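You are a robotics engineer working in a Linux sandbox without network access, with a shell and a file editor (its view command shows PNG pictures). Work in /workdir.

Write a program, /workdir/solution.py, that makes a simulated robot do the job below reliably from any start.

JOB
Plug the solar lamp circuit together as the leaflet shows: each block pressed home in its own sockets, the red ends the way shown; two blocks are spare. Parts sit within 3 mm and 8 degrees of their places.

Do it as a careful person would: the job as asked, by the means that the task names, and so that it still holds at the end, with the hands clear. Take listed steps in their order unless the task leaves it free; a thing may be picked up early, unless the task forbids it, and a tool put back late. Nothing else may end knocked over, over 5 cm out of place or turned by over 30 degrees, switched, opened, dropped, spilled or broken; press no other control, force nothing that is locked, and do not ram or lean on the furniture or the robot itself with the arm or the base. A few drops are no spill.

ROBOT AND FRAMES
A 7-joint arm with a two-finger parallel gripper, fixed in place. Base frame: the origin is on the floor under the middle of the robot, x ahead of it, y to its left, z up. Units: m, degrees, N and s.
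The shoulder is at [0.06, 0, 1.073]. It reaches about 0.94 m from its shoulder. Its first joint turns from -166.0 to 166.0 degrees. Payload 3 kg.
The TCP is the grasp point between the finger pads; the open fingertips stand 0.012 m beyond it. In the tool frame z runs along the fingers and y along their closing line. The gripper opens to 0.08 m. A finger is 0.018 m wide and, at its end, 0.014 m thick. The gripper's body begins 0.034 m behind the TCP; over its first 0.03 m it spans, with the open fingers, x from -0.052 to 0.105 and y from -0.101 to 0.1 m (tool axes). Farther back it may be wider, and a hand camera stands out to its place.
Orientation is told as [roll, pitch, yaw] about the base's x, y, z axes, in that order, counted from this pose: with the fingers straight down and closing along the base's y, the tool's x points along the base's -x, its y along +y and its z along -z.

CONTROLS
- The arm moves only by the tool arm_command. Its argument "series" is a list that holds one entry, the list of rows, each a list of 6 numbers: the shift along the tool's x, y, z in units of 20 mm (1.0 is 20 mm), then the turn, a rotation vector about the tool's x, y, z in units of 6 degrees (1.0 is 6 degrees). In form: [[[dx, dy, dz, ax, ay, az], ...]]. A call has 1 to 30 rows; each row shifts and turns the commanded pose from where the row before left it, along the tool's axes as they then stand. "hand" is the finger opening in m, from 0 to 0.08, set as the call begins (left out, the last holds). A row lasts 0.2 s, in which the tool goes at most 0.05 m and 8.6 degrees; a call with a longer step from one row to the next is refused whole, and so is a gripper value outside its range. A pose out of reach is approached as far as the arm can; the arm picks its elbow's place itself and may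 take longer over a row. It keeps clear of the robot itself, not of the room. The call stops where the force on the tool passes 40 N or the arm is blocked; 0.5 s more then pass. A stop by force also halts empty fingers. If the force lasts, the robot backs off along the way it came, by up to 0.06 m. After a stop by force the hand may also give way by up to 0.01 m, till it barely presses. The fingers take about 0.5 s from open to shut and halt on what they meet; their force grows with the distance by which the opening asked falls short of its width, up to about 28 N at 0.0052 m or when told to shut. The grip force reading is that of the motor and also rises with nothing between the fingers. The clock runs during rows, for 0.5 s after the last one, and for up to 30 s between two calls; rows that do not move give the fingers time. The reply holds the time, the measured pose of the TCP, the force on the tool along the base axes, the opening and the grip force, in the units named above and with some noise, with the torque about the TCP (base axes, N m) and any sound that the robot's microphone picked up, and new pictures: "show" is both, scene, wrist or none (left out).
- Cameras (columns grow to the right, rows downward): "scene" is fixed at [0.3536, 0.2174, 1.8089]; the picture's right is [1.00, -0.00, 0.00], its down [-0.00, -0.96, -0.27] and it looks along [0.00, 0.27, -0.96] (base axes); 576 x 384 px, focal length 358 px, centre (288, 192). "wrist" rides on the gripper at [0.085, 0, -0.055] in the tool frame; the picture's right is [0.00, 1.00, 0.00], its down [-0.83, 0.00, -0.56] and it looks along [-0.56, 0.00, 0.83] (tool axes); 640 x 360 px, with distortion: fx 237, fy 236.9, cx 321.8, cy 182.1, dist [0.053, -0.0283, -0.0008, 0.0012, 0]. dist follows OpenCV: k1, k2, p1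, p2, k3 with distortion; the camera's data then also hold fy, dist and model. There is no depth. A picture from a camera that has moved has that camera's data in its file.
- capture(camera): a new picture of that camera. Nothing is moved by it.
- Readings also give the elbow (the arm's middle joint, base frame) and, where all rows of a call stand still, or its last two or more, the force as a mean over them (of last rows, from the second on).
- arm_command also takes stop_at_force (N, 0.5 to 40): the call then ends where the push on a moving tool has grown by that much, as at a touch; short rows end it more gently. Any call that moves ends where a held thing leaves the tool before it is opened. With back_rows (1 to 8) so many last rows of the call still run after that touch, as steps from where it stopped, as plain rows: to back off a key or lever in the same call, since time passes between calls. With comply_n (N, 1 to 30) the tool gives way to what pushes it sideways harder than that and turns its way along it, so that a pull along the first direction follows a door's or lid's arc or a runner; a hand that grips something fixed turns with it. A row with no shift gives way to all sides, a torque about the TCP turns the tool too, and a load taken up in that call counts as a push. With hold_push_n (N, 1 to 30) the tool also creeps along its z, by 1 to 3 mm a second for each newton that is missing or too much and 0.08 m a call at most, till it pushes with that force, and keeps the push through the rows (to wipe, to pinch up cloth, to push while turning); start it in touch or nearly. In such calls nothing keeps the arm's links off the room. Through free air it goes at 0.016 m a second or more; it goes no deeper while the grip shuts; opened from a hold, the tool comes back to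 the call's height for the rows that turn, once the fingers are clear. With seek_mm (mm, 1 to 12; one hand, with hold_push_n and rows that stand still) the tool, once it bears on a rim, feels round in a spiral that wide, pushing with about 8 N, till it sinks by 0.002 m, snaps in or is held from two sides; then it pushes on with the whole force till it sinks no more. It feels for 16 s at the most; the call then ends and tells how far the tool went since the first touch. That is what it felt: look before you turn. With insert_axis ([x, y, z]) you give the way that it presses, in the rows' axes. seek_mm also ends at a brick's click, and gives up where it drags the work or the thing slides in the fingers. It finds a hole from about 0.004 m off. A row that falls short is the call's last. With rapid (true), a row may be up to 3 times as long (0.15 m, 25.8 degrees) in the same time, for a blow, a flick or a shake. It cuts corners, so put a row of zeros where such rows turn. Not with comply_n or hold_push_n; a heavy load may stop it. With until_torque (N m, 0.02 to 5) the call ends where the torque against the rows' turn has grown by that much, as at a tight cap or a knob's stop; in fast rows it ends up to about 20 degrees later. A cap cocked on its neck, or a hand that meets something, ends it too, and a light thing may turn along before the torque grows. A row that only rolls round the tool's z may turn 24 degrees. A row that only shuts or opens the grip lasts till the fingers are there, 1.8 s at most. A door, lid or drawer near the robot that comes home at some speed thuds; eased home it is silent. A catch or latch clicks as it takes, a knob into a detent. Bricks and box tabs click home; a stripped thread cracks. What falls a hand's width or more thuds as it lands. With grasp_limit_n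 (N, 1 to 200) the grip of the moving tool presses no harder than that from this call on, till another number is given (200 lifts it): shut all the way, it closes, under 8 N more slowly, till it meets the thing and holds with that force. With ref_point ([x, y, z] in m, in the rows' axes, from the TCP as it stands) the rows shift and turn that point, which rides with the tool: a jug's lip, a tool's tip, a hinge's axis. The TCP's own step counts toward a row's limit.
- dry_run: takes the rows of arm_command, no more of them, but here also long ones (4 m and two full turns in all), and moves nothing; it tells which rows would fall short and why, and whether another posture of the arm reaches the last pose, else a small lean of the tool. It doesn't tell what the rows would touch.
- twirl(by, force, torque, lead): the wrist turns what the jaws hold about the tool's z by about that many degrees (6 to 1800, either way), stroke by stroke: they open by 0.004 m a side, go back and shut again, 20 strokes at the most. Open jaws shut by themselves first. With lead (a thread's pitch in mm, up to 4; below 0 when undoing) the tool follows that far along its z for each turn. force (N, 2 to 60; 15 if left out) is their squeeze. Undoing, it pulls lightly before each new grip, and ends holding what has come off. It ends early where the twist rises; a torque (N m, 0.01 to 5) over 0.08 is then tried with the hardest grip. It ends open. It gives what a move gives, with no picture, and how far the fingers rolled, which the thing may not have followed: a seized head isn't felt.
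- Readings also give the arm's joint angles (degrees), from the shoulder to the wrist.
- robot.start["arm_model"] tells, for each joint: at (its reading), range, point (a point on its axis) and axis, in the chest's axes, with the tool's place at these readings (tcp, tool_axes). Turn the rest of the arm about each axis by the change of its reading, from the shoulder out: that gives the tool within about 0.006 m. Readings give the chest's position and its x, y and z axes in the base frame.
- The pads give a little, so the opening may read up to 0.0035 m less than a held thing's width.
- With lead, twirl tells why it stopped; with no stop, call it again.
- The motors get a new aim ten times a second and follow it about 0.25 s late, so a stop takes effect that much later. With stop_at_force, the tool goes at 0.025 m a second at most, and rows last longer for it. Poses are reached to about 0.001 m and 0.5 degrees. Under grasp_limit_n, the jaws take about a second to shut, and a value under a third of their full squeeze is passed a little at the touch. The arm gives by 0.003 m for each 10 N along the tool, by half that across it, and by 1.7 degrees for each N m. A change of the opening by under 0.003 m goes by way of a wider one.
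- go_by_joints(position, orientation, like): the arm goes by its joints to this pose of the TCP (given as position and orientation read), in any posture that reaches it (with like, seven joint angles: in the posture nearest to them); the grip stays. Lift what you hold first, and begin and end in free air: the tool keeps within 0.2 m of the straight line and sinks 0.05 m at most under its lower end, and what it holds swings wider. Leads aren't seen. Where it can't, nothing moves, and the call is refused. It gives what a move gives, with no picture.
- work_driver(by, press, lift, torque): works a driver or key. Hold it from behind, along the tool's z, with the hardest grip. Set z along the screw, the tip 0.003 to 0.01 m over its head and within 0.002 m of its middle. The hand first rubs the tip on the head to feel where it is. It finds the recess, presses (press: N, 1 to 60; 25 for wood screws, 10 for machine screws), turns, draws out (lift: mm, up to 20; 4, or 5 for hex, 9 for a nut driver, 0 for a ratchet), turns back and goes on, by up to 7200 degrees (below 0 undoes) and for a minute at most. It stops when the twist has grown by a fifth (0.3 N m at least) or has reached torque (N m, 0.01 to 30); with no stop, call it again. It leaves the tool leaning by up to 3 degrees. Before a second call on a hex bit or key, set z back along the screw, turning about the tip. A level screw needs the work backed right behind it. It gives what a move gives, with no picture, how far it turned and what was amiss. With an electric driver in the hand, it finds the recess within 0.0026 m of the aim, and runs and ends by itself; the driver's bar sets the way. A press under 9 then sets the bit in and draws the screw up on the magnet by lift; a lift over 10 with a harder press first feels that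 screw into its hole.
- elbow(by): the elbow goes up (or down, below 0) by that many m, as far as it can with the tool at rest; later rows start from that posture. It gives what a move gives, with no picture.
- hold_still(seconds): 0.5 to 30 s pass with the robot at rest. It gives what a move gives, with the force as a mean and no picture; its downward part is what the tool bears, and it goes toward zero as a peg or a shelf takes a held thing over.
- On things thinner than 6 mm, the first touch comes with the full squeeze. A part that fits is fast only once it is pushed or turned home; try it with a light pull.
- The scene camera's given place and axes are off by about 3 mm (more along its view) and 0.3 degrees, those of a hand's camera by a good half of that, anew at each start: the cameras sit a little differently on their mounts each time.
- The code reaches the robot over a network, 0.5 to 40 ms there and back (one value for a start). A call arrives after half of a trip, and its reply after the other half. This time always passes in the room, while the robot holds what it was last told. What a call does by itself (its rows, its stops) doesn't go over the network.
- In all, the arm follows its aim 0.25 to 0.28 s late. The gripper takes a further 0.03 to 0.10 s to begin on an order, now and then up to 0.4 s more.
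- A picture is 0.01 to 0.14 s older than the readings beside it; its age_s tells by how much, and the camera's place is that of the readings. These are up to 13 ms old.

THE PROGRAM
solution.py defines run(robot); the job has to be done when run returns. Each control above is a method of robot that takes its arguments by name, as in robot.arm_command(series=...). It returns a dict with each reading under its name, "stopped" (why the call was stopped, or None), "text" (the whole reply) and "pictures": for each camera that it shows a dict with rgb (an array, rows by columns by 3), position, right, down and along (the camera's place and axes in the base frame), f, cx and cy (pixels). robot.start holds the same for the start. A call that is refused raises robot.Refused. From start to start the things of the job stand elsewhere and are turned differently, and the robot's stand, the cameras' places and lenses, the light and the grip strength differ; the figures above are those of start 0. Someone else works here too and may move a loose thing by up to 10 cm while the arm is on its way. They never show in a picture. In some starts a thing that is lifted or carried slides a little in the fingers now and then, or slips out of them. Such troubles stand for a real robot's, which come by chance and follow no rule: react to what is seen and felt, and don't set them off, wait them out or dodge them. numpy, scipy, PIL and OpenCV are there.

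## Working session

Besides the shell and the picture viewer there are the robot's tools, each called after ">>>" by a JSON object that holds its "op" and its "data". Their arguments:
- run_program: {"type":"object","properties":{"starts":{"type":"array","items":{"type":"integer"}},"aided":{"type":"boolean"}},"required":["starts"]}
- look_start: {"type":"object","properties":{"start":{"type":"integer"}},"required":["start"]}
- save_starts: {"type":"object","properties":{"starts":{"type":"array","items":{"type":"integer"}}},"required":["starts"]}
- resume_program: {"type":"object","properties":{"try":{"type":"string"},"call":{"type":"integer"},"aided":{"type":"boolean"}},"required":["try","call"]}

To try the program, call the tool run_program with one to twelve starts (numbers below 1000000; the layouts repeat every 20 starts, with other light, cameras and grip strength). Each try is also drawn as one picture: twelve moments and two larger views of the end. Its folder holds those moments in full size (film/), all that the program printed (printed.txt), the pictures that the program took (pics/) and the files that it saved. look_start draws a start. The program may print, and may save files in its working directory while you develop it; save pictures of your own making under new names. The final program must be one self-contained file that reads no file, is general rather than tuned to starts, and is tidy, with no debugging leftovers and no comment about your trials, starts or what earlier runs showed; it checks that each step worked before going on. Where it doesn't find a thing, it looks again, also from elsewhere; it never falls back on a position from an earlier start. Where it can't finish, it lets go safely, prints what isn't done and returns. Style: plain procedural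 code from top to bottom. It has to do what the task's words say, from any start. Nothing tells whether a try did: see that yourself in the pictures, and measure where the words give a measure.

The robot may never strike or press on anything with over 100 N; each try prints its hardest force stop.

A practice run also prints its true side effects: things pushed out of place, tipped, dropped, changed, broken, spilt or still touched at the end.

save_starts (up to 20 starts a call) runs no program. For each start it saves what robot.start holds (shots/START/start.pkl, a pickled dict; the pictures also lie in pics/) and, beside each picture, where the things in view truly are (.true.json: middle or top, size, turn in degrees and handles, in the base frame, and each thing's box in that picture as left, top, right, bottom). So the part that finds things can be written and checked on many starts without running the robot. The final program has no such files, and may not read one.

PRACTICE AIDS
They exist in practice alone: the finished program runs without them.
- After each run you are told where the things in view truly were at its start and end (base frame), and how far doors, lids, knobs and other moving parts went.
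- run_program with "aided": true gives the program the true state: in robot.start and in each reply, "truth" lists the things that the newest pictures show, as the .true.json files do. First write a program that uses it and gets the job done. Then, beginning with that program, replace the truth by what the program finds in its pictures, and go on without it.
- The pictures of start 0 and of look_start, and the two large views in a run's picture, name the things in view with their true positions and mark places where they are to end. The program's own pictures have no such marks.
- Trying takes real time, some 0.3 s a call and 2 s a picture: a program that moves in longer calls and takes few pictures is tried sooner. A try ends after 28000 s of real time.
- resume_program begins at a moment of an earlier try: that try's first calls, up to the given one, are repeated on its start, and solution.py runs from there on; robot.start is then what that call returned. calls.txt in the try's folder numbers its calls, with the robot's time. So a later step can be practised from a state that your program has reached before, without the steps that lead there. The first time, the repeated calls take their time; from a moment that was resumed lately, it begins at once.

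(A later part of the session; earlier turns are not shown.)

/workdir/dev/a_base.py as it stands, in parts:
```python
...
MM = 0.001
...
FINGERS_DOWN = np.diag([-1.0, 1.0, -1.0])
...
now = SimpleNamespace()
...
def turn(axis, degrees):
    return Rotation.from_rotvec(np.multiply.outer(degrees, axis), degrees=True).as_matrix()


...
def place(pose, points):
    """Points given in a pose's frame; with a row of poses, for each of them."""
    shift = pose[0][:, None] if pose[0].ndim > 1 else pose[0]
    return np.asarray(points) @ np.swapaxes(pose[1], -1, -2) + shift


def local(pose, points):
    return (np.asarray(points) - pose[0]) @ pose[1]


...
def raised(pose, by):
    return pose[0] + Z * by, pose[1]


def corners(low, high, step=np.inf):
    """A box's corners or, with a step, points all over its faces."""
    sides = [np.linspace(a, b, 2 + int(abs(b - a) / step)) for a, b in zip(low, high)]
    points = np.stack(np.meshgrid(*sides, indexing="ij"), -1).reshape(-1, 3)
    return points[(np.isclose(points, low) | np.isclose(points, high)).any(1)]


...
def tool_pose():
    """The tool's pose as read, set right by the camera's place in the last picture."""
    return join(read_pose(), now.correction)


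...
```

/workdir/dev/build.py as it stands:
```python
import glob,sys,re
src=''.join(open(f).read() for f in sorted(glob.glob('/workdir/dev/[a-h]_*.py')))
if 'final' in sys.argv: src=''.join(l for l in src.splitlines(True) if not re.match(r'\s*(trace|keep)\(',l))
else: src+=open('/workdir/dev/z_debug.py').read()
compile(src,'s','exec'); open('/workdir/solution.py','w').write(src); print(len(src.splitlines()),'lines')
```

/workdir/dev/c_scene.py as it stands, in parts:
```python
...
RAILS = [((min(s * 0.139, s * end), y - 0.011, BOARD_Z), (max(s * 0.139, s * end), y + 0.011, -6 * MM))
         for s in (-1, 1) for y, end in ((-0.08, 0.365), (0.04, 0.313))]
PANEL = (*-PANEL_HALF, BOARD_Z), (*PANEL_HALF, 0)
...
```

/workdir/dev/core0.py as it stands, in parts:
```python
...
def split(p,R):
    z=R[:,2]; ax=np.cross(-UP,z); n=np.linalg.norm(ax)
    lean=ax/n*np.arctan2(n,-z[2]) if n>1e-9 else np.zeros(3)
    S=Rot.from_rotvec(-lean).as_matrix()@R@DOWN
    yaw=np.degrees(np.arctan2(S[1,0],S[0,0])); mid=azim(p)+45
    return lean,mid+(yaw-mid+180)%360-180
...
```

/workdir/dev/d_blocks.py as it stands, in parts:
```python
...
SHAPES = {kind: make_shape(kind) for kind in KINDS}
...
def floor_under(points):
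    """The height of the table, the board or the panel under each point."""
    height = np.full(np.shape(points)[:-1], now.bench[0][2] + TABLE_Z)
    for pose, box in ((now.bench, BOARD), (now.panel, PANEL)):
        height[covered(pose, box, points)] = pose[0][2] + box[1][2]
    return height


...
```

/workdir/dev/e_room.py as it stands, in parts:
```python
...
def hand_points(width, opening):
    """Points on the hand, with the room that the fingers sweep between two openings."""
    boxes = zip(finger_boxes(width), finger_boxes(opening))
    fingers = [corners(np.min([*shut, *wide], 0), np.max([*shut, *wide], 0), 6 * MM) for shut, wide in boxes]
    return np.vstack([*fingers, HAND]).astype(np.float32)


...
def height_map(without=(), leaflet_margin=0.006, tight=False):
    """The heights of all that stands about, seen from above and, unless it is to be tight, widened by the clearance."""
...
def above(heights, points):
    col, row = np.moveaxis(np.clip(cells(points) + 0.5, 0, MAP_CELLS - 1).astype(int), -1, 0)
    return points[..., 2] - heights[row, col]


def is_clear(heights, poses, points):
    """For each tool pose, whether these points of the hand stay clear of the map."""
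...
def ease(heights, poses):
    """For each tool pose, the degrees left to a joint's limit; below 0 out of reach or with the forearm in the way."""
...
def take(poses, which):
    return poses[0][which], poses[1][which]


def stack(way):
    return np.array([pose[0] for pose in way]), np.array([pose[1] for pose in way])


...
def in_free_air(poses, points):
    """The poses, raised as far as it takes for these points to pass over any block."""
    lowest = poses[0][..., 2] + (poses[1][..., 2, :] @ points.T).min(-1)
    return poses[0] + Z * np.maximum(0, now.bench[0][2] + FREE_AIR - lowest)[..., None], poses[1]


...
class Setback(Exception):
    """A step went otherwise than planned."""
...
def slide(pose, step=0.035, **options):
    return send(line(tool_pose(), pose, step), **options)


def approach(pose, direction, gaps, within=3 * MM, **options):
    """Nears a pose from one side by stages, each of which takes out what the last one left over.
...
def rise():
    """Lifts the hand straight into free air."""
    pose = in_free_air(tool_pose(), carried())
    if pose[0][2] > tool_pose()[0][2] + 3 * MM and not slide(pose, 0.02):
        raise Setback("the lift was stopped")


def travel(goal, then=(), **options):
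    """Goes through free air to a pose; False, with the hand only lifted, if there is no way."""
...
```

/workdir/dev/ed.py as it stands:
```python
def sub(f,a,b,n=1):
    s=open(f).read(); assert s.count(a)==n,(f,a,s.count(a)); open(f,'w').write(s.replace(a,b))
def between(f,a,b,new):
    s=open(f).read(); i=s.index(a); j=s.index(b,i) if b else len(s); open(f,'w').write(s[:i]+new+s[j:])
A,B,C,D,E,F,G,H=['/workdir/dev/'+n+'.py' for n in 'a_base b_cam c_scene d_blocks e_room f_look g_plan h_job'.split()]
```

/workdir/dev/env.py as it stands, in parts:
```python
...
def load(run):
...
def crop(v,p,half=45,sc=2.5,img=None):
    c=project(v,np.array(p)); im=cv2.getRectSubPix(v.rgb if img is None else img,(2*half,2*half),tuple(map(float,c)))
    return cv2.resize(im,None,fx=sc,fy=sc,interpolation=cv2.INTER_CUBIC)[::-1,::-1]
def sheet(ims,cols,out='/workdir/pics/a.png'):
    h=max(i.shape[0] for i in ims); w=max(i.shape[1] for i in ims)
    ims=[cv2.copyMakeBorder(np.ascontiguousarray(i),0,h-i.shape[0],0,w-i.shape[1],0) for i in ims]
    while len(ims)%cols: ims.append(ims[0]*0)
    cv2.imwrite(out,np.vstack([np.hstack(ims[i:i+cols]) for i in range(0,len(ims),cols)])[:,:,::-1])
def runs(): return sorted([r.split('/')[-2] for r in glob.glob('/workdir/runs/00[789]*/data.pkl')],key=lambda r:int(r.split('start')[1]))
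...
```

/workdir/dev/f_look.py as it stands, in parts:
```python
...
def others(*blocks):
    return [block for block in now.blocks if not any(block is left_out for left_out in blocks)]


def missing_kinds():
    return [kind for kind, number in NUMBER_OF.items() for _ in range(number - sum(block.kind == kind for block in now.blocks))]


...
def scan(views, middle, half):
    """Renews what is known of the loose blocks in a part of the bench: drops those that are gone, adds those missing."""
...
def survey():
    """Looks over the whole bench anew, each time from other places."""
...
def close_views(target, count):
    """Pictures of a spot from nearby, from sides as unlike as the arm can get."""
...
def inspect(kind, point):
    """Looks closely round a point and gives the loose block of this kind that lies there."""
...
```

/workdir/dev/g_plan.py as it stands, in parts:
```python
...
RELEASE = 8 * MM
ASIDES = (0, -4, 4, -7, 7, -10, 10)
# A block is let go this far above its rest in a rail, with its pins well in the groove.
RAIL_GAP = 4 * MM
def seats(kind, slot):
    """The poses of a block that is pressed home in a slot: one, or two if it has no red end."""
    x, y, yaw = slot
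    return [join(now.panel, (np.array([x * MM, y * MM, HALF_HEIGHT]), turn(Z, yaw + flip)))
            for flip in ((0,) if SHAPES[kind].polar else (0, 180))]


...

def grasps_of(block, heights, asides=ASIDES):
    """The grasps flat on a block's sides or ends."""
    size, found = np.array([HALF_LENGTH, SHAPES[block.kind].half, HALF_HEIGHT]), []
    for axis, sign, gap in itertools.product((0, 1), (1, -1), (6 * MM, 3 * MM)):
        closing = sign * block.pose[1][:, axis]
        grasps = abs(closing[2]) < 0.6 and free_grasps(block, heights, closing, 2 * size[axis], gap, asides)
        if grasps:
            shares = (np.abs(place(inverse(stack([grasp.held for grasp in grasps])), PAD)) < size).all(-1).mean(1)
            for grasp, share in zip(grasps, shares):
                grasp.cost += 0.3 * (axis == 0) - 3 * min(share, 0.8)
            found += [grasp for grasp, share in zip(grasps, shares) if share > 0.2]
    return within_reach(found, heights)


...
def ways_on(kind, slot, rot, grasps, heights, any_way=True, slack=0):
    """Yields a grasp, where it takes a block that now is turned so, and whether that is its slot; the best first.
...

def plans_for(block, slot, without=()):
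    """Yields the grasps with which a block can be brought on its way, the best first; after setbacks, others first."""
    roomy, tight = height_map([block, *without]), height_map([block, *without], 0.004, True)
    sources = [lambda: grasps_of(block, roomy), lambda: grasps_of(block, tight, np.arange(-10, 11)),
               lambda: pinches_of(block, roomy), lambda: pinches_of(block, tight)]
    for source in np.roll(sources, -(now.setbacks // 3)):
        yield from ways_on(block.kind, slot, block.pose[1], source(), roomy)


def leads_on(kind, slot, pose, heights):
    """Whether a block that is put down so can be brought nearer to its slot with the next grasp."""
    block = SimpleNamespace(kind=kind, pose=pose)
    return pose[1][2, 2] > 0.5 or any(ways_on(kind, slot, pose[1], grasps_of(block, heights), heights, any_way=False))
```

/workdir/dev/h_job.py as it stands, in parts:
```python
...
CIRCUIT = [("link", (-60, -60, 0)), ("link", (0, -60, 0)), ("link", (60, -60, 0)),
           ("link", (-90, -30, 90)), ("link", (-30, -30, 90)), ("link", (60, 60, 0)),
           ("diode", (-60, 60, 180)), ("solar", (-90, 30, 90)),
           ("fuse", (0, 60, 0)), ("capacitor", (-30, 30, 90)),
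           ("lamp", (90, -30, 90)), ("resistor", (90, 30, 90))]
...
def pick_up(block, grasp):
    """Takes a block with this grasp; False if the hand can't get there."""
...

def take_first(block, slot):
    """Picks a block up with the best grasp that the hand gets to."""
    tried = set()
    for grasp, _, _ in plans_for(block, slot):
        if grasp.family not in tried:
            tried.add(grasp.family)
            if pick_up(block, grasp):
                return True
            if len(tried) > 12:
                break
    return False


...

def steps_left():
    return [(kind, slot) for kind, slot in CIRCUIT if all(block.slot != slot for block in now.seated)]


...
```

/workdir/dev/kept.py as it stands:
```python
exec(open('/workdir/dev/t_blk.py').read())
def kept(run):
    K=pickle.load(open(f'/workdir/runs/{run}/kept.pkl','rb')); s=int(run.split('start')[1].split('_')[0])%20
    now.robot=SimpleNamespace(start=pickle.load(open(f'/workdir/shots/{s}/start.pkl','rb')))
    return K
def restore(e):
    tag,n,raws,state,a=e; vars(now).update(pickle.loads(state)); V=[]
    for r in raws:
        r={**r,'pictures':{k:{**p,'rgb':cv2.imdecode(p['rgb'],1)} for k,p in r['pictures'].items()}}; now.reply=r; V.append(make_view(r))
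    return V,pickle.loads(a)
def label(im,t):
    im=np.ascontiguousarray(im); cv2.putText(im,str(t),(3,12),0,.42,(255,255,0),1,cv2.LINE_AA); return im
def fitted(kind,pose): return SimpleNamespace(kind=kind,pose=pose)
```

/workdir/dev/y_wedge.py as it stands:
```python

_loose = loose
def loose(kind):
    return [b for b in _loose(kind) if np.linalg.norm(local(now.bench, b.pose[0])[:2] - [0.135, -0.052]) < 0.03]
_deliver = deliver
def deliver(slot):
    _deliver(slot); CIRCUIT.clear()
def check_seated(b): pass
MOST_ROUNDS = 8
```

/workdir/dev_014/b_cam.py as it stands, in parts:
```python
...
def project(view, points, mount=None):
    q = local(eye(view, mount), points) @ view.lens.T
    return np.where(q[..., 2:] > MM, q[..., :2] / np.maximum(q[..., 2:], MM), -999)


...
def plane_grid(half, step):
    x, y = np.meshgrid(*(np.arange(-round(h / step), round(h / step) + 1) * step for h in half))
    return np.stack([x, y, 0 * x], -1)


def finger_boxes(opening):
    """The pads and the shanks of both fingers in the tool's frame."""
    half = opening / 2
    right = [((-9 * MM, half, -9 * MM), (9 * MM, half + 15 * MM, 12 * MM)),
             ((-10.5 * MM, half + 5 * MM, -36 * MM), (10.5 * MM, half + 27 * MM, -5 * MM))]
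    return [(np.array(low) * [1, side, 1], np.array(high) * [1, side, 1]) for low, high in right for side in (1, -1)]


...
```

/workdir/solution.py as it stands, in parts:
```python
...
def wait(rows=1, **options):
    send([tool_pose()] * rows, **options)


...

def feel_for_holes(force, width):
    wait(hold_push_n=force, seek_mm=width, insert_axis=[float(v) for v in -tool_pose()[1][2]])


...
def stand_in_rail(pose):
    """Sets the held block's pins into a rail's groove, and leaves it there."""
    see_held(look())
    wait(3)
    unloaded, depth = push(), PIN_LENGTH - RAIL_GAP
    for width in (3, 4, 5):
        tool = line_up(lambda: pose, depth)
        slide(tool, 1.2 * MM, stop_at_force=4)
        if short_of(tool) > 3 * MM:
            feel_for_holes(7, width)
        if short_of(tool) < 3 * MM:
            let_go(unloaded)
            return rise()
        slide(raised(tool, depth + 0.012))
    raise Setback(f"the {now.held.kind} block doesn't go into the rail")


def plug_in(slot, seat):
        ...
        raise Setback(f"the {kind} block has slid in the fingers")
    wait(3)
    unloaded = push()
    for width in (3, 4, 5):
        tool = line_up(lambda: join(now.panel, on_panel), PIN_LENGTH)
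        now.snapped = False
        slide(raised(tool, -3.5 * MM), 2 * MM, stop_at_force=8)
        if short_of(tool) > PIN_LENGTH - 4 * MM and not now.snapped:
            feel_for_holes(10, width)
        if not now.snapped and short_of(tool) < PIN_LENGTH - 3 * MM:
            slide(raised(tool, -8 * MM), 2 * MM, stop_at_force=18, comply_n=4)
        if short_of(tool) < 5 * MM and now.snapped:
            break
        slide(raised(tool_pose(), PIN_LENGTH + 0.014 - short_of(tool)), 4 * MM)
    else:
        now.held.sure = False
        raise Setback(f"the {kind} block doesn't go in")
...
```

```bash
cd /workdir; for r in 32 52; do grep "grasp\|met\|grip\|inspected\|board\|deliver" runs/021_start$r/log.txt | sed 's/  */ /g' | cut -c1-150; done; cat > dev/t_met.py <<'E'
exec(open('/workdir/dev/kept.py').read())
run=sys.argv[1]; K=kept(run); ims=[]
for e in K:
    if e[0]=='met':
        V,a=restore(e); v=V[0]; p=a[0][0]; half,sc=95,2.1
        im=np.ascontiguousarray(crop(v,p,half,sc)[::-1,::-1]); c=project(v,p)
        for pose,box in [(now.bench,r) for r in RAILS]+[(now.panel,PANEL)]:
            pts=corners(*box,0.002); pts=pts[(np.isclose(pts,box[0])|np.isclose(pts,box[1])).sum(1)>=2]; pts=pts[pts[:,2]>box[1][2]-1e-4]
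            for q in (project(v,place(pose,pts))-c+half)*sc-.5:
                if np.abs(q).max()<999: cv2.circle(im,tuple((q*16).astype(int)),10,(0,255,255),-1,cv2.LINE_AA,4)
        for box in finger_boxes(now.reply['gripper_width'])[:2]:
            pts=corners(*box,0.002); pts=pts[(np.isclose(pts,box[0])|np.isclose(pts,box[1])).sum(1)>=2]
            for q in (project(v,place(v.tool,pts))-c+half)*sc-.5: cv2.circle(im,tuple((q*16).astype(int)),8,(255,0,255),-1,cv2.LINE_AA,4)
        ims.append(label(im[::-1,::-1],e[1]))
sheet(ims,3)
E
python3 dev/t_met.py 021_start52
```

```text
[33 55s] board [-0. 0. 0.] 0.91
[39 98s] inspected link 4.8 [ 0.135 -0.052 -0.015] [0. 1. 0.] -146.6
[42 109s] grasp False [ -0.7 -0.7 0. -10. ] 0.041 [ 6.5 0. 14.1] 1.9
[47 117s] grip link False -10 0.03 0.031 27.2 [-0.428 0.211 -0.916]
[49 120s] deliver link False [-0.04 -0.04 0.007] [0. 1. 0.] 10.0
[33 54s] board [-0.001 0. 0. ] 0.911
[39 96s] inspected link 4.7 [ 0.136 -0.052 -0.015] [0. 1. 0.] -147.0
[41 103s] grasp True [-0.838 -0.545 0. 0. ] 0.042 [ 2. -0. 12.5] -0.523
[43 107s] met [ 0.2 -0.4 -7.9] [ 0.859 -0.037 -0.5 ] [ 0.022 0.003 -0.03 ]
[44 108s] SETBACK the hand met something
[52 120s] inspected link 5.6 [ 0.136 -0.051 -0.015] [-0. 1. 0.] -147.3
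[67 157s] inspected link 5.5 [ 0.136 -0.052 -0.015] [-0. 1. -0.] -146.9
[69 160s] grasp True [-0.838 -0.545 -0. 0. ] 0.042 [ 2. 0. 12.5] -0.441
[71 164s] met [ 0.2 -1.7 -13.7] [ 1. -0.3 0.6] [0.011 0.019 0.01 ]
[72 165s] SETBACK the hand met something
[81 178s] inspected link 5.5 [ 0.136 -0.051 -0.015] [ 0. 1. -0.] -148.5
[85 193s] grasp False [0.793 0.609 0. 0. ] 0.04 [-4. 0. 12.5] 1.6
[87 197s] met [ 1.2 0.5 -14.5] [-0.476 -0.366 -0.3 ] [ 0.018 -0.024 0. ]
[88 198s] SETBACK the hand met something
[98 215s] inspected link 5.2 [ 0.136 -0.051 -0.015] [0. 1. 0.] -147.7
[100 220s] grasp True [-0.845 -0.535 0. 0. ] 0.036 [ 1. 0. 12.5] 0.224
[102 224s] met [ -0.7 -0.7 -12.6] [ 0.262 0.521 -0.2 ] [ 0.006 0.028 -0.02 ]
[103 225s] SETBACK the hand met something
[110 239s] inspected link 6.9 [ 0.136 -0.051 -0.015] [-0. 1. 0.] -147.9
[113 248s] grasp False [-0.787 -0.617 0. 0. ] 0.04 [ 4. 0. 12.5] 1.7
[116 253s] met [-0.1 -0.3 -3.5] [0.523 0.792 0.4 ] [ 0.016 0.012 -0.01 ]
[117 254s] SETBACK the hand met something
[126 267s] inspected link 6.0 [ 0.136 -0.051 -0.015] [ 0. 1. -0.] -147.9
[129 279s] grasp False [ -0.8 -0.7 0. -10. ] 0.041 [ 6.5 0. 14.1] 2.8
[133 286s] grip link False -10 0.029 0.031 42.4 [-0.115 0.155 -0.024]
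[135 289s] deliver link False [-0.03 -0.04 0.007] [0. 1. 0.] 10.0
```

View /workdir/pics/a.png

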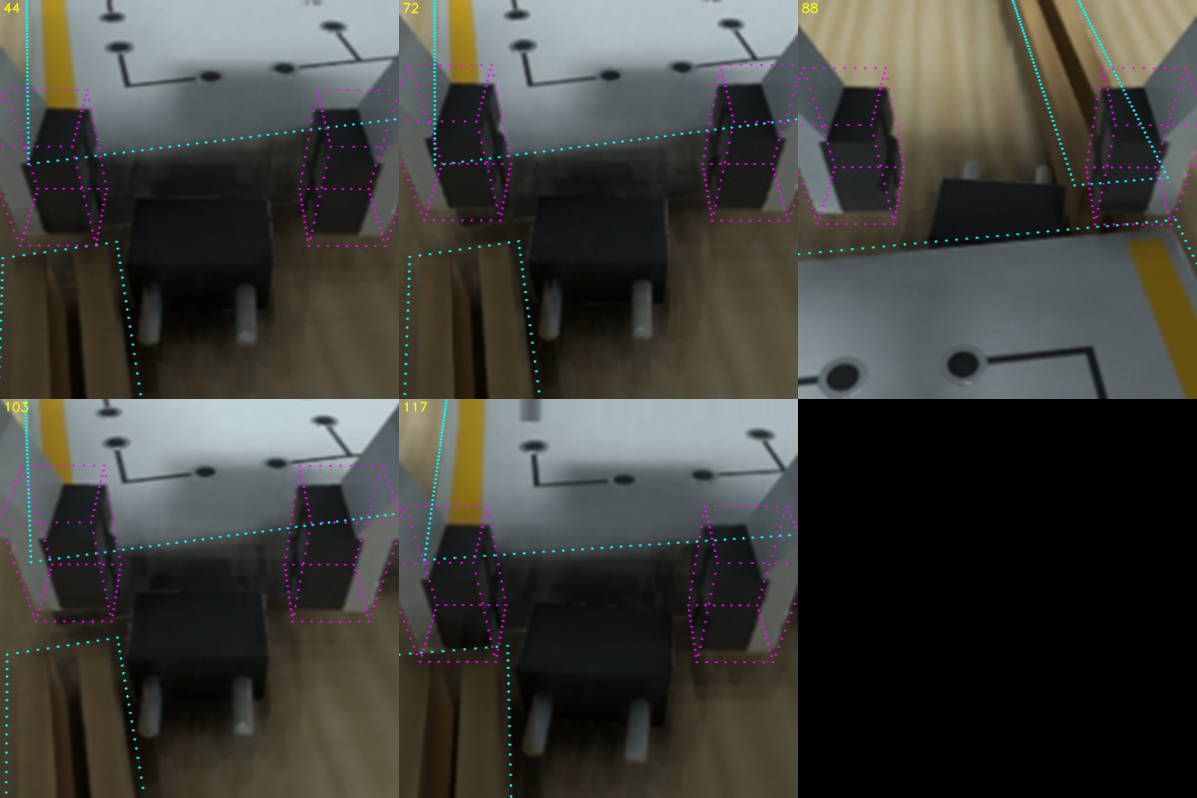

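```bash
cd /workdir; cat > /tmp/e5.py <<'E'
exec(open('/workdir/dev/ed.py').read())
between(G,"def plans_for(","def leads_on(",'''def plans_for(block, slot, tight=False, without=()):
    """Yields the grasps with which a block can be brought on its way, the best first."""
    roomy = height_map([block, *without])
    heights = height_map([block, *without], 0.004, True) if tight else roomy
    for source in np.roll([grasps_of, pinches_of], now.setbacks // 2):
        yield from ways_on(block.kind, slot, block.pose[1], source(block, heights), roomy)


def drags_of(block):
    """Yields a tool pose with the shut fingertips on a block's top, and a shift that takes it to where it has more room."""
    roomy, tight = height_map([block]), height_map([block], 0.004, True)
    skin = place(block.pose, SHAPES[block.kind].faces[:, :3] * 0.9)
    shifts = np.arange(1, 31)[:, None, None] * 2 * MM * (turn(Z, np.arange(0, 360, 10)) @ X)
    free = (above(tight, skin + shifts[:, :, None]).min(-1) > 0) & (floor_under(block.pose[0] + 1.3 * shifts) == floor_under(block.pose[0]))
    shifts = shifts[9:][np.logical_and.accumulate(free)[9:]]
    around = plane_grid((0.036, 0.036), 0.004).reshape(-1, 3) + block.pose[0] * [1, 1, 0] + Z * floor_under(block.pose[0])
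    crowding = (above(roomy, around + shifts[:, None]) < -MM).mean(1) + np.linalg.norm(shifts, axis=1)
    skin = place(block.pose, SHAPES[block.kind].faces[:, :3])
    top = skin[skin[:, 2] > skin[:, 2].max() - MM]
    lean, spin, spot = (values.ravel() for values in np.meshgrid(np.arange(-40, 41, 10), np.arange(0, 360, 15), range(0, len(top), 5)))
    rot = turn(Z, spin) @ turn(Y, lean) @ FINGERS_DOWN
    tools = top[spot] - (rot @ np.stack([9 * MM * np.sign(-rot[:, 2, 0].round(3)), 0 * lean, 0 * lean + 12 * MM], 1)[..., None])[..., 0], rot
    cost = np.abs(lean) / 40 + np.linalg.norm(top[spot] - top.mean(0), axis=1) / 0.006 + now.random.uniform(0, 0.2, len(spot))
    for shift in shifts[np.argsort(crowding)[:24:3]]:
        clear = np.flatnonzero(is_clear(roomy, tools, hand_points(0, 0)))
        for part in (0.25, 0.5, 0.75, 1):
            clear = clear[is_clear(roomy, (tools[0][clear] + part * shift, rot[clear]), hand_points(0, 0))]
        clear = clear[np.argsort(cost[clear])[:200]]
        for k in clear[ease(roomy, take(tools, clear)) > 8][:2]:
            yield take(tools, k), shift


''')
sub(G,'''def grasps_of(block, heights, asides=ASIDES):''','''def grasps_of(block, heights):''')
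sub(G,'''2 * size[axis], gap, asides)''','''2 * size[axis], gap, (0, -4, 4, -7, 7, -10, 10))''')
sub(G,'''ASIDES = (0, -4, 4, -7, 7, -10, 10)
''','')
between(H,"def take_first(","def steps_left(",'''def take_first(block, slot, tight=False):
    """Picks a block up with the best grasp that the hand gets to; False if there is none."""
    tried = set()
    for grasp, _, _ in plans_for(block, slot, tight):
        if grasp.family not in tried:
            tried.add(grasp.family)
            if pick_up(block, grasp):
                return True
            if len(tried) > 12:
                break
    return False


def drag_out(block):
    """Slides a block out of a corner with the fingertips on its top; False if there is no way to."""
    for tool, shift in drags_of(block):
        if travel(in_free_air(tool, hand_points(0, 0)), then=[tool, (tool[0] + shift, tool[1])], hand=0, show="wrist"):
            trace("drag", block.kind, shift * 1000, np.degrees(np.arccos(min(1, -tool[1][2, 2]))))
            approach(tool, Z, (0.015, 0.005), 1.2 * MM)
            slide(raised(tool, -5 * MM), MM, stop_at_force=3)
            trace("touch", (tool_pose()[0] - tool[0]) * 1000, np.array(now.reply["contact_force"]))
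            slide((tool_pose()[0] + shift - Z * MM, tool[1]), 4 * MM, stop_at_force=12)
            trace("dragged", (tool_pose()[0] - tool[0]) * 1000, np.array(now.reply["contact_force"]), now.reply["stopped"])
            rise()
            if np.linalg.norm(inspect(block.kind, block.pose[0] + shift / 2, block).pose[0] - block.pose[0]) < 8 * MM:
                raise Setback(f"the {block.kind} block didn't slide")
            return True
    return False


def clear_round(block, slot):
    """Picks up a neighbour that keeps the hand from a block; False if that wouldn't help."""
    neighbours = [other for other in others(block, *now.seated) if "spare" not in other.kind]
    neighbours.sort(key=lambda other: np.linalg.norm(other.pose[0] - block.pose[0]))
    return any(any(plans_for(block, slot, without=[other])) and take_first(inspect(other.kind, other.pose[0]), None)
               for other in neighbours[:3] if np.linalg.norm(other.pose[0] - block.pose[0]) < 0.1)


def fetch(kind, slot):
    """Picks up a block of this kind or, first, makes room for that."""
    if now.lost_at is not None:
        spot, now.lost_at = now.lost_at * [1, 1, 0] + Z * floor_under(now.lost_at), None
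        scan(close_views(spot, 3), spot, (0.2, 0.2))
    if not loose(kind) or len(missing_kinds()) > len(now.unfound):
        survey()
        now.unfound = missing_kinds()
    if not loose(kind):
        raise Setback(f"no {kind} block is to be seen")
    in_the_way = [block for block in others(*now.seated) if np.linalg.norm(block.pose[0] - seats(kind, slot)[0][0]) < 0.045]
    block = min(in_the_way or loose(kind), key=lambda block: 0.3 * (block.pose[1][2, 2] < 0.9) + now.random.uniform(0, 0.1 * now.setbacks)
                + abs(np.linalg.norm((block.pose[0] - now.shoulder)[:2]) - 0.5))
    block, slot = inspect(block.kind, block.pose[0]), slot if block.kind == kind else None
    means = [lambda: take_first(block, slot), lambda: clear_round(block, slot),
             lambda: drag_out(block), lambda: take_first(block, slot, tight=True)]
    if not any(attempt() for attempt in np.roll(means, -(now.setbacks // 3))):
        raise Setback(f"the hand can't get at the {block.kind} block")


''')
sub(H,'''            if np.linalg.norm(inspect(block.kind, block.pose[0] + shift / 2, block).pose[0] - block.pose[0]) < 8 * MM:
''','''            before, block.pose = block.pose[0], (block.pose[0] + shift / 2, block.pose[1])
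            if np.linalg.norm(inspect(block.kind, block.pose[0]).pose[0] - before) < 8 * MM:
''')
E
python3 /tmp/e5.py; cat dev/t_none.py; cat > dev/t_drag.py <<'E'
exec(open('/workdir/dev/t_blk.py').read())
def job(r):
    global trace
    trace=quiet; s=int(r.split('start')[1])
    now.robot=SimpleNamespace(start=pickle.load(open(f'/workdir/shots/{s}/start.pkl','rb'))); now.shoulder=np.array([.06,0,1.073])
    now.blocks,now.panel,now.leaflet=pickle.load(open(f'/workdir/runs/{r}/world.pkl','rb')); now.bench=now.panel
    vars(now).update(seated=[],held=None,leaflet_doubt=0,random=np.random.default_rng(0),setbacks=0); out=[]
    for b in now.blocks:
        if 'spare' in b.kind or b.pose[1][2,2]>0.9: continue
        h=height_map([b]); slot=[s for k,s in CIRCUIT if k==b.kind][0]
        if any(ways_on(b.kind,slot,b.pose[1],grasps_of(b,h),h)): continue
        t=time.time(); pin=any(plans_for(b,slot)); t1=time.time(); d=next(drags_of(b),None); t2=time.time()
        msg=f"{r} {b.kind} {local(now.bench,b.pose[0]).round(3)} {b.pose[1][2].round(1)} pinch {pin} {t1-t:.1f}s drag {t2-t1:.1f}s"
        if d:
            m=SimpleNamespace(kind=b.kind,pose=(b.pose[0]+d[1],b.pose[1]))
            msg+=f" shift {(d[1]@now.bench[1]*1000).round()} lean {np.degrees(np.arccos(min(1,-d[0][1][2,2]))):.0f} then {any(ways_on(b.kind,slot,b.pose[1],grasps_of(m,h),h))}"
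        print(msg,flush=True)
import multiprocessing as mp
mp.Pool(2).map(job,runs(),1)
E
time python3 dev/t_drag.py
```

```text
exec(open('/workdir/dev/kept.py').read())
CASES=[(1,'diode'),(2,'link'),(4,'diode'),(5,'diode'),(6,'fuse'),(10,'resistor'),(12,'link'),(13,'resistor')]
def job(c):
    s,kind=c; out=''
    r=[r for r in runs() if r.endswith(f'start{s}')][0]; V,B=load(r)
    vars(now).update(seated=[],held=None,leaflet_doubt=0,setbacks=0,random=np.random.default_rng(0))
    now.blocks,now.panel,now.leaflet=pickle.load(open(f'/workdir/runs/{r}/world.pkl','rb'))
    for b in loose(kind):
        if b.pose[1][2,2]>.9: continue
        H=height_map([b]); T=height_map([b],.004,True)
        if grasps_of(b,H): continue
        out+=f'{s} {kind}\n'
        for name,f in (('tight',lambda:grasps_of(b,T,np.arange(-10,11))),('pinch',lambda:pinches_of(b,H)),('tight pinch',lambda:pinches_of(b,T))):
            t=time.time(); G=f(); t=time.time()-t; w=next(ways_on(kind,None,b.pose[1],G,H),None)
            out+=f'   {name} {len(G)} {t:.0f}s'
            if w: g=w[0]; out+=f' cost {g.cost:.1f} lean {g.family[3]} closing in block {g.held[1][1].round(2)} roll {g.family[2]:.2f} w {g.width:.3f}/{g.opening:.3f} held {(g.held[0]*1000).round()}'
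            out+='\n'
    print(out,end='',flush=True)
import multiprocessing as mp
mp.Pool(2).map(job,CASES,1)
008_start1 diode [ 0.141  0.14  -0.017] [-0.3  1.   0.1] pinch True 2.3s drag 0.8s shift [34. 16.  0.] lean 0 then False
008_start2 link [-0.155  0.146 -0.024] [-0.  1. -0.] pinch True 2.2s drag 1.7s shift [-3. 30.  0.] lean 20 then False
008_start1 link [ 0.275  0.142 -0.016] [-1. -0. -0.] pinch True 2.1s drag 0.4s shift [20. 20.  0.] lean 0 then False
007_start5 diode [-0.107  0.14  -0.016] [ 1. -0.  0.] pinch True 1.7s drag 0.6s
008_start4 diode [ 0.217  0.013 -0.013] [ 0. -1.  0.] pinch True 1.4s drag 1.6s shift [ -3. -32.   0.] lean 0 then True
008_start4 link [ 0.215  0.188 -0.024] [ 0.  1. -0.] pinch True 1.6s drag 0.5s shift [ 16. -23.   0.] lean 20 then False
007_start6 fuse [-0.078  0.146 -0.018] [-0.   0.9  0.4] pinch True 1.5s drag 0.2s
007_start5 solar [-0.233  0.209 -0.022] [-0.  1. -0.] pinch True 4.5s drag 2.5s shift [-18.  -8.   0.] lean 20 then False
009_start8 link [ 0.285  0.211 -0.024] [ 0.  1. -0.] pinch True 2.8s drag 0.9s shift [  0. -24.   0.] lean 10 then False
009_start10 resistor [-0.3    0.139 -0.017] [0.3 1.  0. ] pinch True 3.2s drag 0.7s shift [-9. 24.  0.] lean 10 then False
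009_start12 link [ 0.135 -0.051 -0.015] [-0.  1.  0.] pinch False 1.2s drag 1.1s shift [39. 28.  0.] lean 0 then True
009_start13 solar [-0.335 -0.043 -0.013] [-0. -1.  0.] pinch True 2.4s drag 2.4s shift [-2. 28.  0.] lean 0 then True
009_start13 resistor [-0.141  0.179 -0.022] [0. 1. 0.] pinch True 1.5s drag 0.5s shift [ -2. -20.   0.] lean 30 then False
009_start18 link [ 0.122 -0.2   -0.024] [-0.  1. -0.] pinch True 2.1s drag 1.9s shift [  2. -26.   0.] lean 0 then True
real	0m36.887s
user	0m59.095s
sys	0m9.921s
```

```bash
cd /workdir; cat > /tmp/e6.py <<'E'
exec(open('/workdir/dev/ed.py').read())
between(G,"def drags_of(","def leads_on(",'''def shifts_for(block, heights):
    """Level shifts along which a block can slide to where it has more room, the best first."""
    spot, tight = block.pose[0], height_map([block], 0.004, True)
    skin = place(block.pose, SHAPES[block.kind].faces[:, :3] * 0.9)
    shifts = np.arange(1, 31)[:, None, None] * 2 * MM * (turn(Z, np.arange(0, 360, 10)) @ X)
    free = (above(tight, skin + shifts[:, :, None]).min(-1) > 0) & (floor_under(spot + 1.3 * shifts) == floor_under(spot))
    shifts = shifts[9:][np.logical_and.accumulate(free)[9:]]
    around = plane_grid((0.036, 0.036), 0.004).reshape(-1, 3) + spot * [1, 1, 0] + Z * floor_under(spot)
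    crowding = (above(heights, around + shifts[:, None]) < -MM).mean(1) + np.linalg.norm(shifts, axis=1)
    return sorted(shifts[np.argsort(crowding)[:60:5]], key=lambda shift: not grasps_of(shifted(block, shift), heights))


def shifted(block, shift):
    return SimpleNamespace(kind=block.kind, pose=(block.pose[0] + shift, block.pose[1]))


def drags_of(block):
    """Yields a tool pose with the shut fingertips on a block's top, and a shift that the hand can make from there."""
    heights, skin = height_map([block]), place(block.pose, SHAPES[block.kind].faces[:, :3])
    top = skin[skin[:, 2] > skin[:, 2].max() - MM]
    lean, spin, spot = (values.ravel() for values in np.meshgrid(range(-40, 41, 10), range(0, 360, 15), range(0, len(top), 5)))
    rot = turn(Z, spin) @ turn(Y, lean) @ FINGERS_DOWN
    lowest = np.outer(-np.sign(lean), 9 * MM * X) + 12 * MM * Z
    tools = top[spot] - (rot @ lowest[..., None])[..., 0], rot
    cost = np.abs(lean) / 40 + np.linalg.norm(top[spot] - top.mean(0), axis=1) / 0.006 + now.random.uniform(0, 0.2, len(spot))
    for shift in shifts_for(block, heights):
        clear = np.argsort(cost)
        for part in np.linspace(0, 1, 6):
            clear = clear[is_clear(heights, (tools[0][clear] + part * shift, rot[clear]), hand_points(0, 0))]
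        for k in clear[:200][ease(heights, take(tools, clear[:200])) > 8][:2]:
            yield take(tools, k), shift


''')
sub(H,"before, block.pose = block.pose[0], (block.pose[0] + shift / 2, block.pose[1])","before, block.pose = block.pose[0], shifted(block, shift / 2).pose")
E
python3 /tmp/e6.py; python3 - <<'E'
exec(open('/workdir/dev/env.py').read())
for lean in (20,-20):
    rot=turn(Y,lean)@FINGERS_DOWN; print(lean,[(x,(rot@[x,0,12])[2].round(1)) for x in(-9,9)], -np.sign(lean)*9)
E
sed -i 's/< 0.03\]/< 0.1]/' dev/y_wedge.py; python3 dev/t_drag.py
```

```text
20 [(-9, np.float64(-14.4)), (9, np.float64(-8.2))] -9
-20 [(-9, np.float64(-8.2)), (9, np.float64(-14.4))] 9
008_start1 diode [ 0.141  0.14  -0.017] [-0.3  1.   0.1] pinch True 2.8s drag 1.7s shift [34. 16.  0.] lean 0 then False
008_start2 link [-0.155  0.146 -0.024] [-0.  1. -0.] pinch True 2.0s drag 5.4s shift [-3. 30.  0.] lean 20 then False
008_start1 link [ 0.275  0.142 -0.016] [-1. -0. -0.] pinch True 2.5s drag 1.8s shift [20. 20.  0.] lean 0 then False
007_start5 diode [-0.107  0.14  -0.016] [ 1. -0.  0.] pinch True 1.7s drag 0.6s
008_start4 diode [ 0.217  0.013 -0.013] [ 0. -1.  0.] pinch True 1.8s drag 5.9s shift [ -3. -32.   0.] lean 0 then True
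008_start4 link [ 0.215  0.188 -0.024] [ 0.  1. -0.] pinch True 1.9s drag 1.6s shift [ 16. -23.   0.] lean 20 then False
007_start5 solar [-0.233  0.209 -0.022] [-0.  1. -0.] pinch True 4.2s drag 5.5s shift [-18.  -8.   0.] lean 20 then False
007_start6 fuse [-0.078  0.146 -0.018] [-0.   0.9  0.4] pinch True 1.7s drag 0.4s
009_start8 link [ 0.285  0.211 -0.024] [ 0.  1. -0.] pinch True 2.0s drag 2.0s shift [  0. -24.   0.] lean 10 then False
009_start10 resistor [-0.3    0.139 -0.017] [0.3 1.  0. ] pinch True 4.1s drag 3.3s shift [-9. 24.  0.] lean 10 then False
009_start12 link [ 0.135 -0.051 -0.015] [-0.  1.  0.] pinch False 1.6s drag 3.9s shift [39. 28.  0.] lean 0 then True
009_start13 solar [-0.335 -0.043 -0.013] [-0. -1.  0.] pinch True 2.5s drag 8.2s shift [-2. 28.  0.] lean 0 then True
009_start13 resistor [-0.141  0.179 -0.022] [0. 1. 0.] pinch True 1.5s drag 1.1s shift [ -2. -20.   0.] lean 30 then False
009_start18 link [ 0.122 -0.2   -0.024] [-0.  1. -0.] pinch True 2.3s drag 6.6s shift [  2. -26.   0.] lean 0 then True
```

```bash
cd /workdir; python3 dev/build.py; cat dev/y_wedge.py >> solution.py
```

```text
1794 lines
```

>>> {"op": "run_program", "data": {"starts": [12,52]}}

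```text
start 12: the program ran to its end; ended at 339 s after 157 calls; force stops 0; side effects: none; picture: runs/022_start12/film.png
truly, at the start (base frame, m): solar block middle [0.132, 0.771, 0.778], turned -134.0 degrees; diode block middle [0.235, 0.502, 0.78], turned -50.0 degrees; capacitor block middle [0.034, 0.782, 0.759], turned -117.0 degrees; fuse block middle [0.704, 0.349, 0.78], turned -159.0 degrees; resistor block middle [0.349, 0.425, 0.78], turned -55.0 degrees; lamp block middle [0.609, 0.493, 0.783], turned 57.0 degrees; link block middle [0.289, 0.641, 0.777], turned -126.0 degrees; link block middle [0.466, 0.407, 0.766], turned 32.0 degrees; link block middle [0.161, 0.74, 0.777], turned 162.0 degrees; link block middle [0.629, 0.313, 0.777], turned 135.0 degrees; link block middle [0.209, 0.547, 0.777], turned -35.0 degrees; link block middle [0.778, 0.453, 0.768], turned -74.0 degrees; spare resistor block middle [0.59, 0.245, 0.782], turned -45.0 degrees; circuit work board middle [0.385, 0.527, 0.762], turned -45.0 degrees; socket panel middle [0.403, 0.544, 0.77], turned -45.0 degrees
truly, at the end (base frame, m): solar block middle [0.132, 0.771, 0.778], turned -134.0 degrees; diode block middle [0.235, 0.502, 0.78], turned -50.0 degrees; capacitor block middle [0.034, 0.782, 0.759], turned -117.0 degrees; fuse block middle [0.704, 0.349, 0.78], turned -159.0 degrees; resistor block middle [0.349, 0.425, 0.78], turned -55.0 degrees; lamp block middle [0.609, 0.493, 0.783], turned 57.0 degrees; link block middle [0.289, 0.641, 0.777], turned -126.0 degrees; link block middle [0.364, 0.527, 0.788], turned 48.0 degrees; link block middle [0.161, 0.74, 0.777], turned 162.0 degrees; link block middle [0.629, 0.313, 0.777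], turned 135.0 degrees; link block middle [0.209, 0.547, 0.777], turned -35.0 degrees; link block middle [0.778, 0.453, 0.768], turned -74.0 degrees; circuit work board middle [0.385, 0.527, 0.762], turned -45.0 degrees; socket panel middle [0.403, 0.544, 0.77], turned -45.0 degrees; spare resistor block middle [0.59, 0.245, 0.782], turned -45.0 degrees; spare lamp block middle [0.227, 0.777, 0.785], turned -45.0 degrees
Setback: the link block didn't slide
Setback: the link block didn't slide
Setback: the link block didn't slide
All twelve blocks are plugged in.

start 52: the program ran to its end; ended at 505 s after 236 calls; force stops 0; side effects: none; picture: runs/022_start52/film.png
truly, at the start (base frame, m): solar block middle [0.132, 0.771, 0.778], turned -134.0 degrees; diode block middle [0.235, 0.502, 0.78], turned -50.0 degrees; capacitor block middle [0.034, 0.782, 0.759], turned -117.0 degrees; fuse block middle [0.704, 0.349, 0.78], turned -159.0 degrees; resistor block middle [0.349, 0.425, 0.78], turned -55.0 degrees; lamp block middle [0.609, 0.493, 0.783], turned 57.0 degrees; link block middle [0.289, 0.641, 0.777], turned -126.0 degrees; link block middle [0.466, 0.407, 0.766], turned 32.0 degrees; link block middle [0.161, 0.74, 0.777], turned 162.0 degrees; link block middle [0.629, 0.313, 0.777], turned 135.0 degrees; link block middle [0.209, 0.547, 0.777], turned -35.0 degrees; link block middle [0.778, 0.453, 0.768], turned -74.0 degrees; spare lamp block middle [0.227, 0.777, 0.785], turned -45.0 degrees; socket panel middle [0.403, 0.544, 0.77], turned -45.0 degrees; circuit work board middle [0.385, 0.527, 0.762], turned -45.0 degrees
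truly, at the end (base frame, m): solar block middle [0.132, 0.771, 0.778], turned -134.0 degrees; diode block middle [0.235, 0.502, 0.78], turned -50.0 degrees; capacitor block middle [0.034, 0.782, 0.759], turned -117.0 degrees; fuse block middle [0.704, 0.349, 0.78], turned -159.0 degrees; resistor block middle [0.349, 0.425, 0.78], turned -55.0 degrees; lamp block middle [0.609, 0.493, 0.783], turned 57.0 degrees; link block middle [0.289, 0.641, 0.777], turned -126.0 degrees; link block middle [0.493, 0.405, 0.766], turned 49.0 degrees; link block middle [0.161, 0.74, 0.777], turned 162.0 degrees; link block middle [0.629, 0.313, 0.777], turned 135.0 degrees; link block middle [0.209, 0.547, 0.777], turned -35.0 degrees; link block middle [0.778, 0.453, 0.768], turned -74.0 degrees; spare resistor block middle [0.59, 0.245, 0.782], turned -45.0 degrees; circuit work board middle [0.385, 0.527, 0.762], turned -45.0 degrees; socket panel middle [0.403, 0.544, 0.77], turned -45.0 degrees
Setback: the link block didn't slide
Setback: the link block didn't slide
Setback: the link block didn't slide
Setback: the link block didn't slide
Setback: the link block didn't slide
Setback: the link block didn't slide
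Setback: the link block didn't slide
Setback: the link block didn't slide
Not done: the link block at (-60, -60) mm on the panel.
Not done: the link block at (0, -60) mm on the panel.
Not done: the link block at (60, -60) mm on the panel.
Not done: the link block at (-90, -30) mm on the panel.
Not done: the link block at (-30, -30) mm on the panel.
Not done: the link block at (60, 60) mm on the panel.
Not done: the diode block at (-60, 60) mm on the panel.
Not done: the solar block at (-90, 30) mm on the panel.
Not done: the fuse block at (0, 60) mm on the panel.
Not done: the capacitor block at (-30, 30) mm on the panel.
Not done: the lamp block at (90, -30) mm on the panel.
Not done: the resistor block at (90, 30) mm on the panel.
```

```bash
cd /workdir; for r in 12 52; do grep "grasp\|met\|grip\|inspected\|drag\|touch\|deliver" runs/022_start$r/log.txt | sed 's/  */ /g' | cut -c1-150; done
```

```text
[39 95s] inspected link 4.4 [ 0.135 -0.052 -0.015] [ 0. 1. -0.] -146.7
[42 109s] drag link [47.3 -8.3 0. ] 0.0
[45 115s] touch [ 0.594 0.979 -0.05 ] [-0.3 0. 0.4]
[46 118s] dragged [48.5 -8. -1.7] [-0.5 0.2 -0.4] None
[55 133s] inspected link 6.7 [ 0.137 -0.05 -0.015] [0. 1. 0.] -142.4
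[64 149s] inspected link 5.6 [ 0.137 -0.05 -0.015] [-0. 1. 0.] -142.6
[67 162s] drag link [45.3 -8. 0. ] 0.0
[71 169s] touch [-0.034 -0.594 0.05 ] [-0.4 -0.8 1.5]
[72 173s] dragged [44.5 -9. -1.4] [0.6 0.5 0. ] None
[80 188s] inspected link 6.7 [ 0.144 -0.046 -0.015] [0. 1. 0.] -139.9
[89 204s] inspected link 7.2 [ 0.145 -0.045 -0.015] [-0. 1. -0.] -139.8
[92 213s] drag link [36. 0. 0.] 0.0
[96 221s] touch [ 0.711 -0.715 -0.086] [-0.4 -0.8 0.7]
[97 222s] dragged [15.6 -0.3 0.1] [0.3 0.5 0.7] stopped in row 6: the force on the tool changed by as much as was asked; the commanded pose now lies o
[106 238s] inspected link 6.8 [ 0.148 -0.042 -0.015] [ 0. 1. -0.] -139.9
[115 253s] inspected link 7.0 [ 0.148 -0.041 -0.015] [-0. 1. 0.] -139.4
[117 267s] drag link [29.5 -5.2 0. ] 0.0
[120 273s] touch [ 0.327 -0.546 0.223] [-0.9 0.3 -0.2]
[121 275s] dragged [30.2 -6.6 0. ] [0. 0.7 0.6] None
[128 287s] inspected link 7.8 [ 0.151 -0.039 -0.015] [0. 1. 0.] -139.5
[136 302s] inspected link 7.1 [ 0.151 -0.039 -0.015] [-0. 1. -0.] -139.8
[138 309s] grasp False [ 0.68 -0.733 0. 0. ] 0.045 [-8. -6.8 15. ] 1.8
[143 318s] grip link False 0 0.021 0.022 38.6 [ 0.025 -0.264 0.161]
[145 320s] deliver link False [-0.03 -0.04 0.007] [0. 1. 0.] 0.0
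[39 94s] inspected link 4.8 [ 0.136 -0.051 -0.015] [-0. 1. -0.] -147.3
[42 110s] drag link [47.3 -8.3 0. ] 0.0
[46 117s] touch [ 0.807 0.429 -0.135] [-0.3 0.4 0.7]
[47 119s] dragged [10.2 -2.2 0.4] [-1.3 0.1 0. ] stopped in row 5: the force on the tool changed by as much as was asked; the commanded pose now lies 
[57 136s] inspected link 6.8 [ 0.137 -0.05 -0.015] [ 0. 1. -0.] -148.2
[66 151s] inspected link 5.4 [ 0.137 -0.05 -0.015] [-0. 1. -0.] -147.4
[68 163s] drag link [45.3 -8. 0. ] 0.0
[72 170s] touch [-1.2 0.1 -0.1] [0.5 0.6 0.3]
[73 174s] dragged [44.5 -7.4 -0.5] [ 1.2 -0.6 -0.2] None
[81 189s] inspected link 6.2 [ 0.14 -0.05 -0.015] [0. 1. 0.] -143.4
[90 205s] inspected link 4.6 [ 0.139 -0.05 -0.015] [0. 1. 0.] -142.2
[93 214s] drag link [44. 0. 0.] 0.0
[97 221s] touch [0.328 0.377 0.277] [ 0.3 -0.2 0. ]
[98 224s] dragged [43.3 -0.4 0.4] [0.6 0.5 0.7] None
[106 237s] inspected link 6.6 [ 0.14 -0.049 -0.015] [-0. 1. -0.] -142.9
[115 252s] inspected link 7.0 [ 0.14 -0.05 -0.015] [0. 1. 0.] -143.0
[118 262s] drag link [42. 0. 0.] 0.0
[123 271s] touch [-0.483 0.698 0.216] [ 0. -0.1 -0.6]
[124 274s] dragged [40.7 0.7 -0.5] [-0.4 0.5 0.7] None
[134 290s] inspected link 7.3 [ 0.142 -0.049 -0.015] [-0. 1. -0.] -136.4
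[143 304s] inspected link 6.4 [ 0.142 -0.049 -0.015] [ 0. 1. -0.] -137.0
[146 320s] drag link [40. 0. 0.] 0.0
[149 326s] touch [ 0.382 -0.035 0.262] [ 0.6 -0.3 2. ]
[150 329s] dragged [32.1 0.2 1.8] [-0.7 1.6 -0.1] stopped in row 11: the force on the tool changed by as much as was asked; the commanded pose now lie
[159 345s] inspected link 7.0 [ 0.145 -0.045 -0.015] [ 0. 1. -0.] -132.4
[167 358s] inspected link 8.3 [ 0.145 -0.045 -0.015] [-0. 1. 0.] -132.5
[170 373s] drag link [36. 0. 0.] 0.0
[173 379s] touch [-0.1 1.3 0.4] [0.3 0.2 0.2]
[174 380s] dragged [14.9 2.5 0.5] [0. 0. 3.6] stopped in row 6: the force on the tool changed by as much as was asked; the commanded pose now lies on 
[182 393s] inspected link 7.1 [ 0.147 -0.043 -0.015] [ 0. 1. -0.] -132.5
[190 408s] inspected link 7.6 [ 0.147 -0.044 -0.015] [ 0. 1. -0.] -132.8
[193 420s] drag link [32. 0. 0.] 0.0
[197 427s] touch [-1.8 -0.3 0.5] [ 0.1 0.2 -0.1]
[198 430s] dragged [32.4 0.6 0.9] [-2.6 0.6 4.1] None
[207 444s] inspected link 8.5 [ 0.153 -0.038 -0.015] [0. 1. 0.] -132.0
[215 460s] inspected link 7.6 [ 0.152 -0.038 -0.015] [ 0. 1. -0.] -131.9
[218 472s] drag link [23.6 -4.2 0. ] 0.0
[221 479s] touch [ 0.5 -1.2 -0.1] [-0.5 0.4 0.9]
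[222 481s] dragged [20.8 -4.2 0.2] [-1.3 -0.1 1.1] stopped in row 8: the force on the tool changed by as much as was asked; the commanded pose now lie
[232 499s] inspected link 8.0 [ 0.156 -0.035 -0.015] [ 0. 1. -0.] -131.1
```

```bash
cd /workdir; cat > /tmp/e7.py <<'E'
exec(open('/workdir/dev/ed.py').read())
sub(H,'''            slide(raised(tool, -5 * MM), MM, stop_at_force=3)
''','''            wait(5, hold_push_n=8, insert_axis=downward())
''')
sub(H,"slide((tool_pose()[0] + shift - Z * MM, tool[1]), 4 * MM, stop_at_force=12)","slide((tool_pose()[0] + shift, tool[1]), 3 * MM, hold_push_n=8, insert_axis=downward())")
sub(H,'''def feel_for_holes(force, width):
    wait(hold_push_n=force, seek_mm=width, insert_axis=[float(v) for v in -tool_pose()[1][2]])
''','''def downward():
    """Straight down, in the tool's axes."""
    return [float(v) for v in -tool_pose()[1][2]]
''')
sub(H,"feel_for_holes(7, width)","wait(hold_push_n=7, seek_mm=width, insert_axis=downward())")
sub(H,"feel_for_holes(10, width)","wait(hold_push_n=10, seek_mm=width, insert_axis=downward())")
E
python3 /tmp/e7.py; sed -i 's/MOST_ROUNDS = 8/MOST_ROUNDS = 4/' dev/y_wedge.py;  python3 dev/build.py; cat dev/y_wedge.py >> solution.py
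```

```text
1795 lines
```

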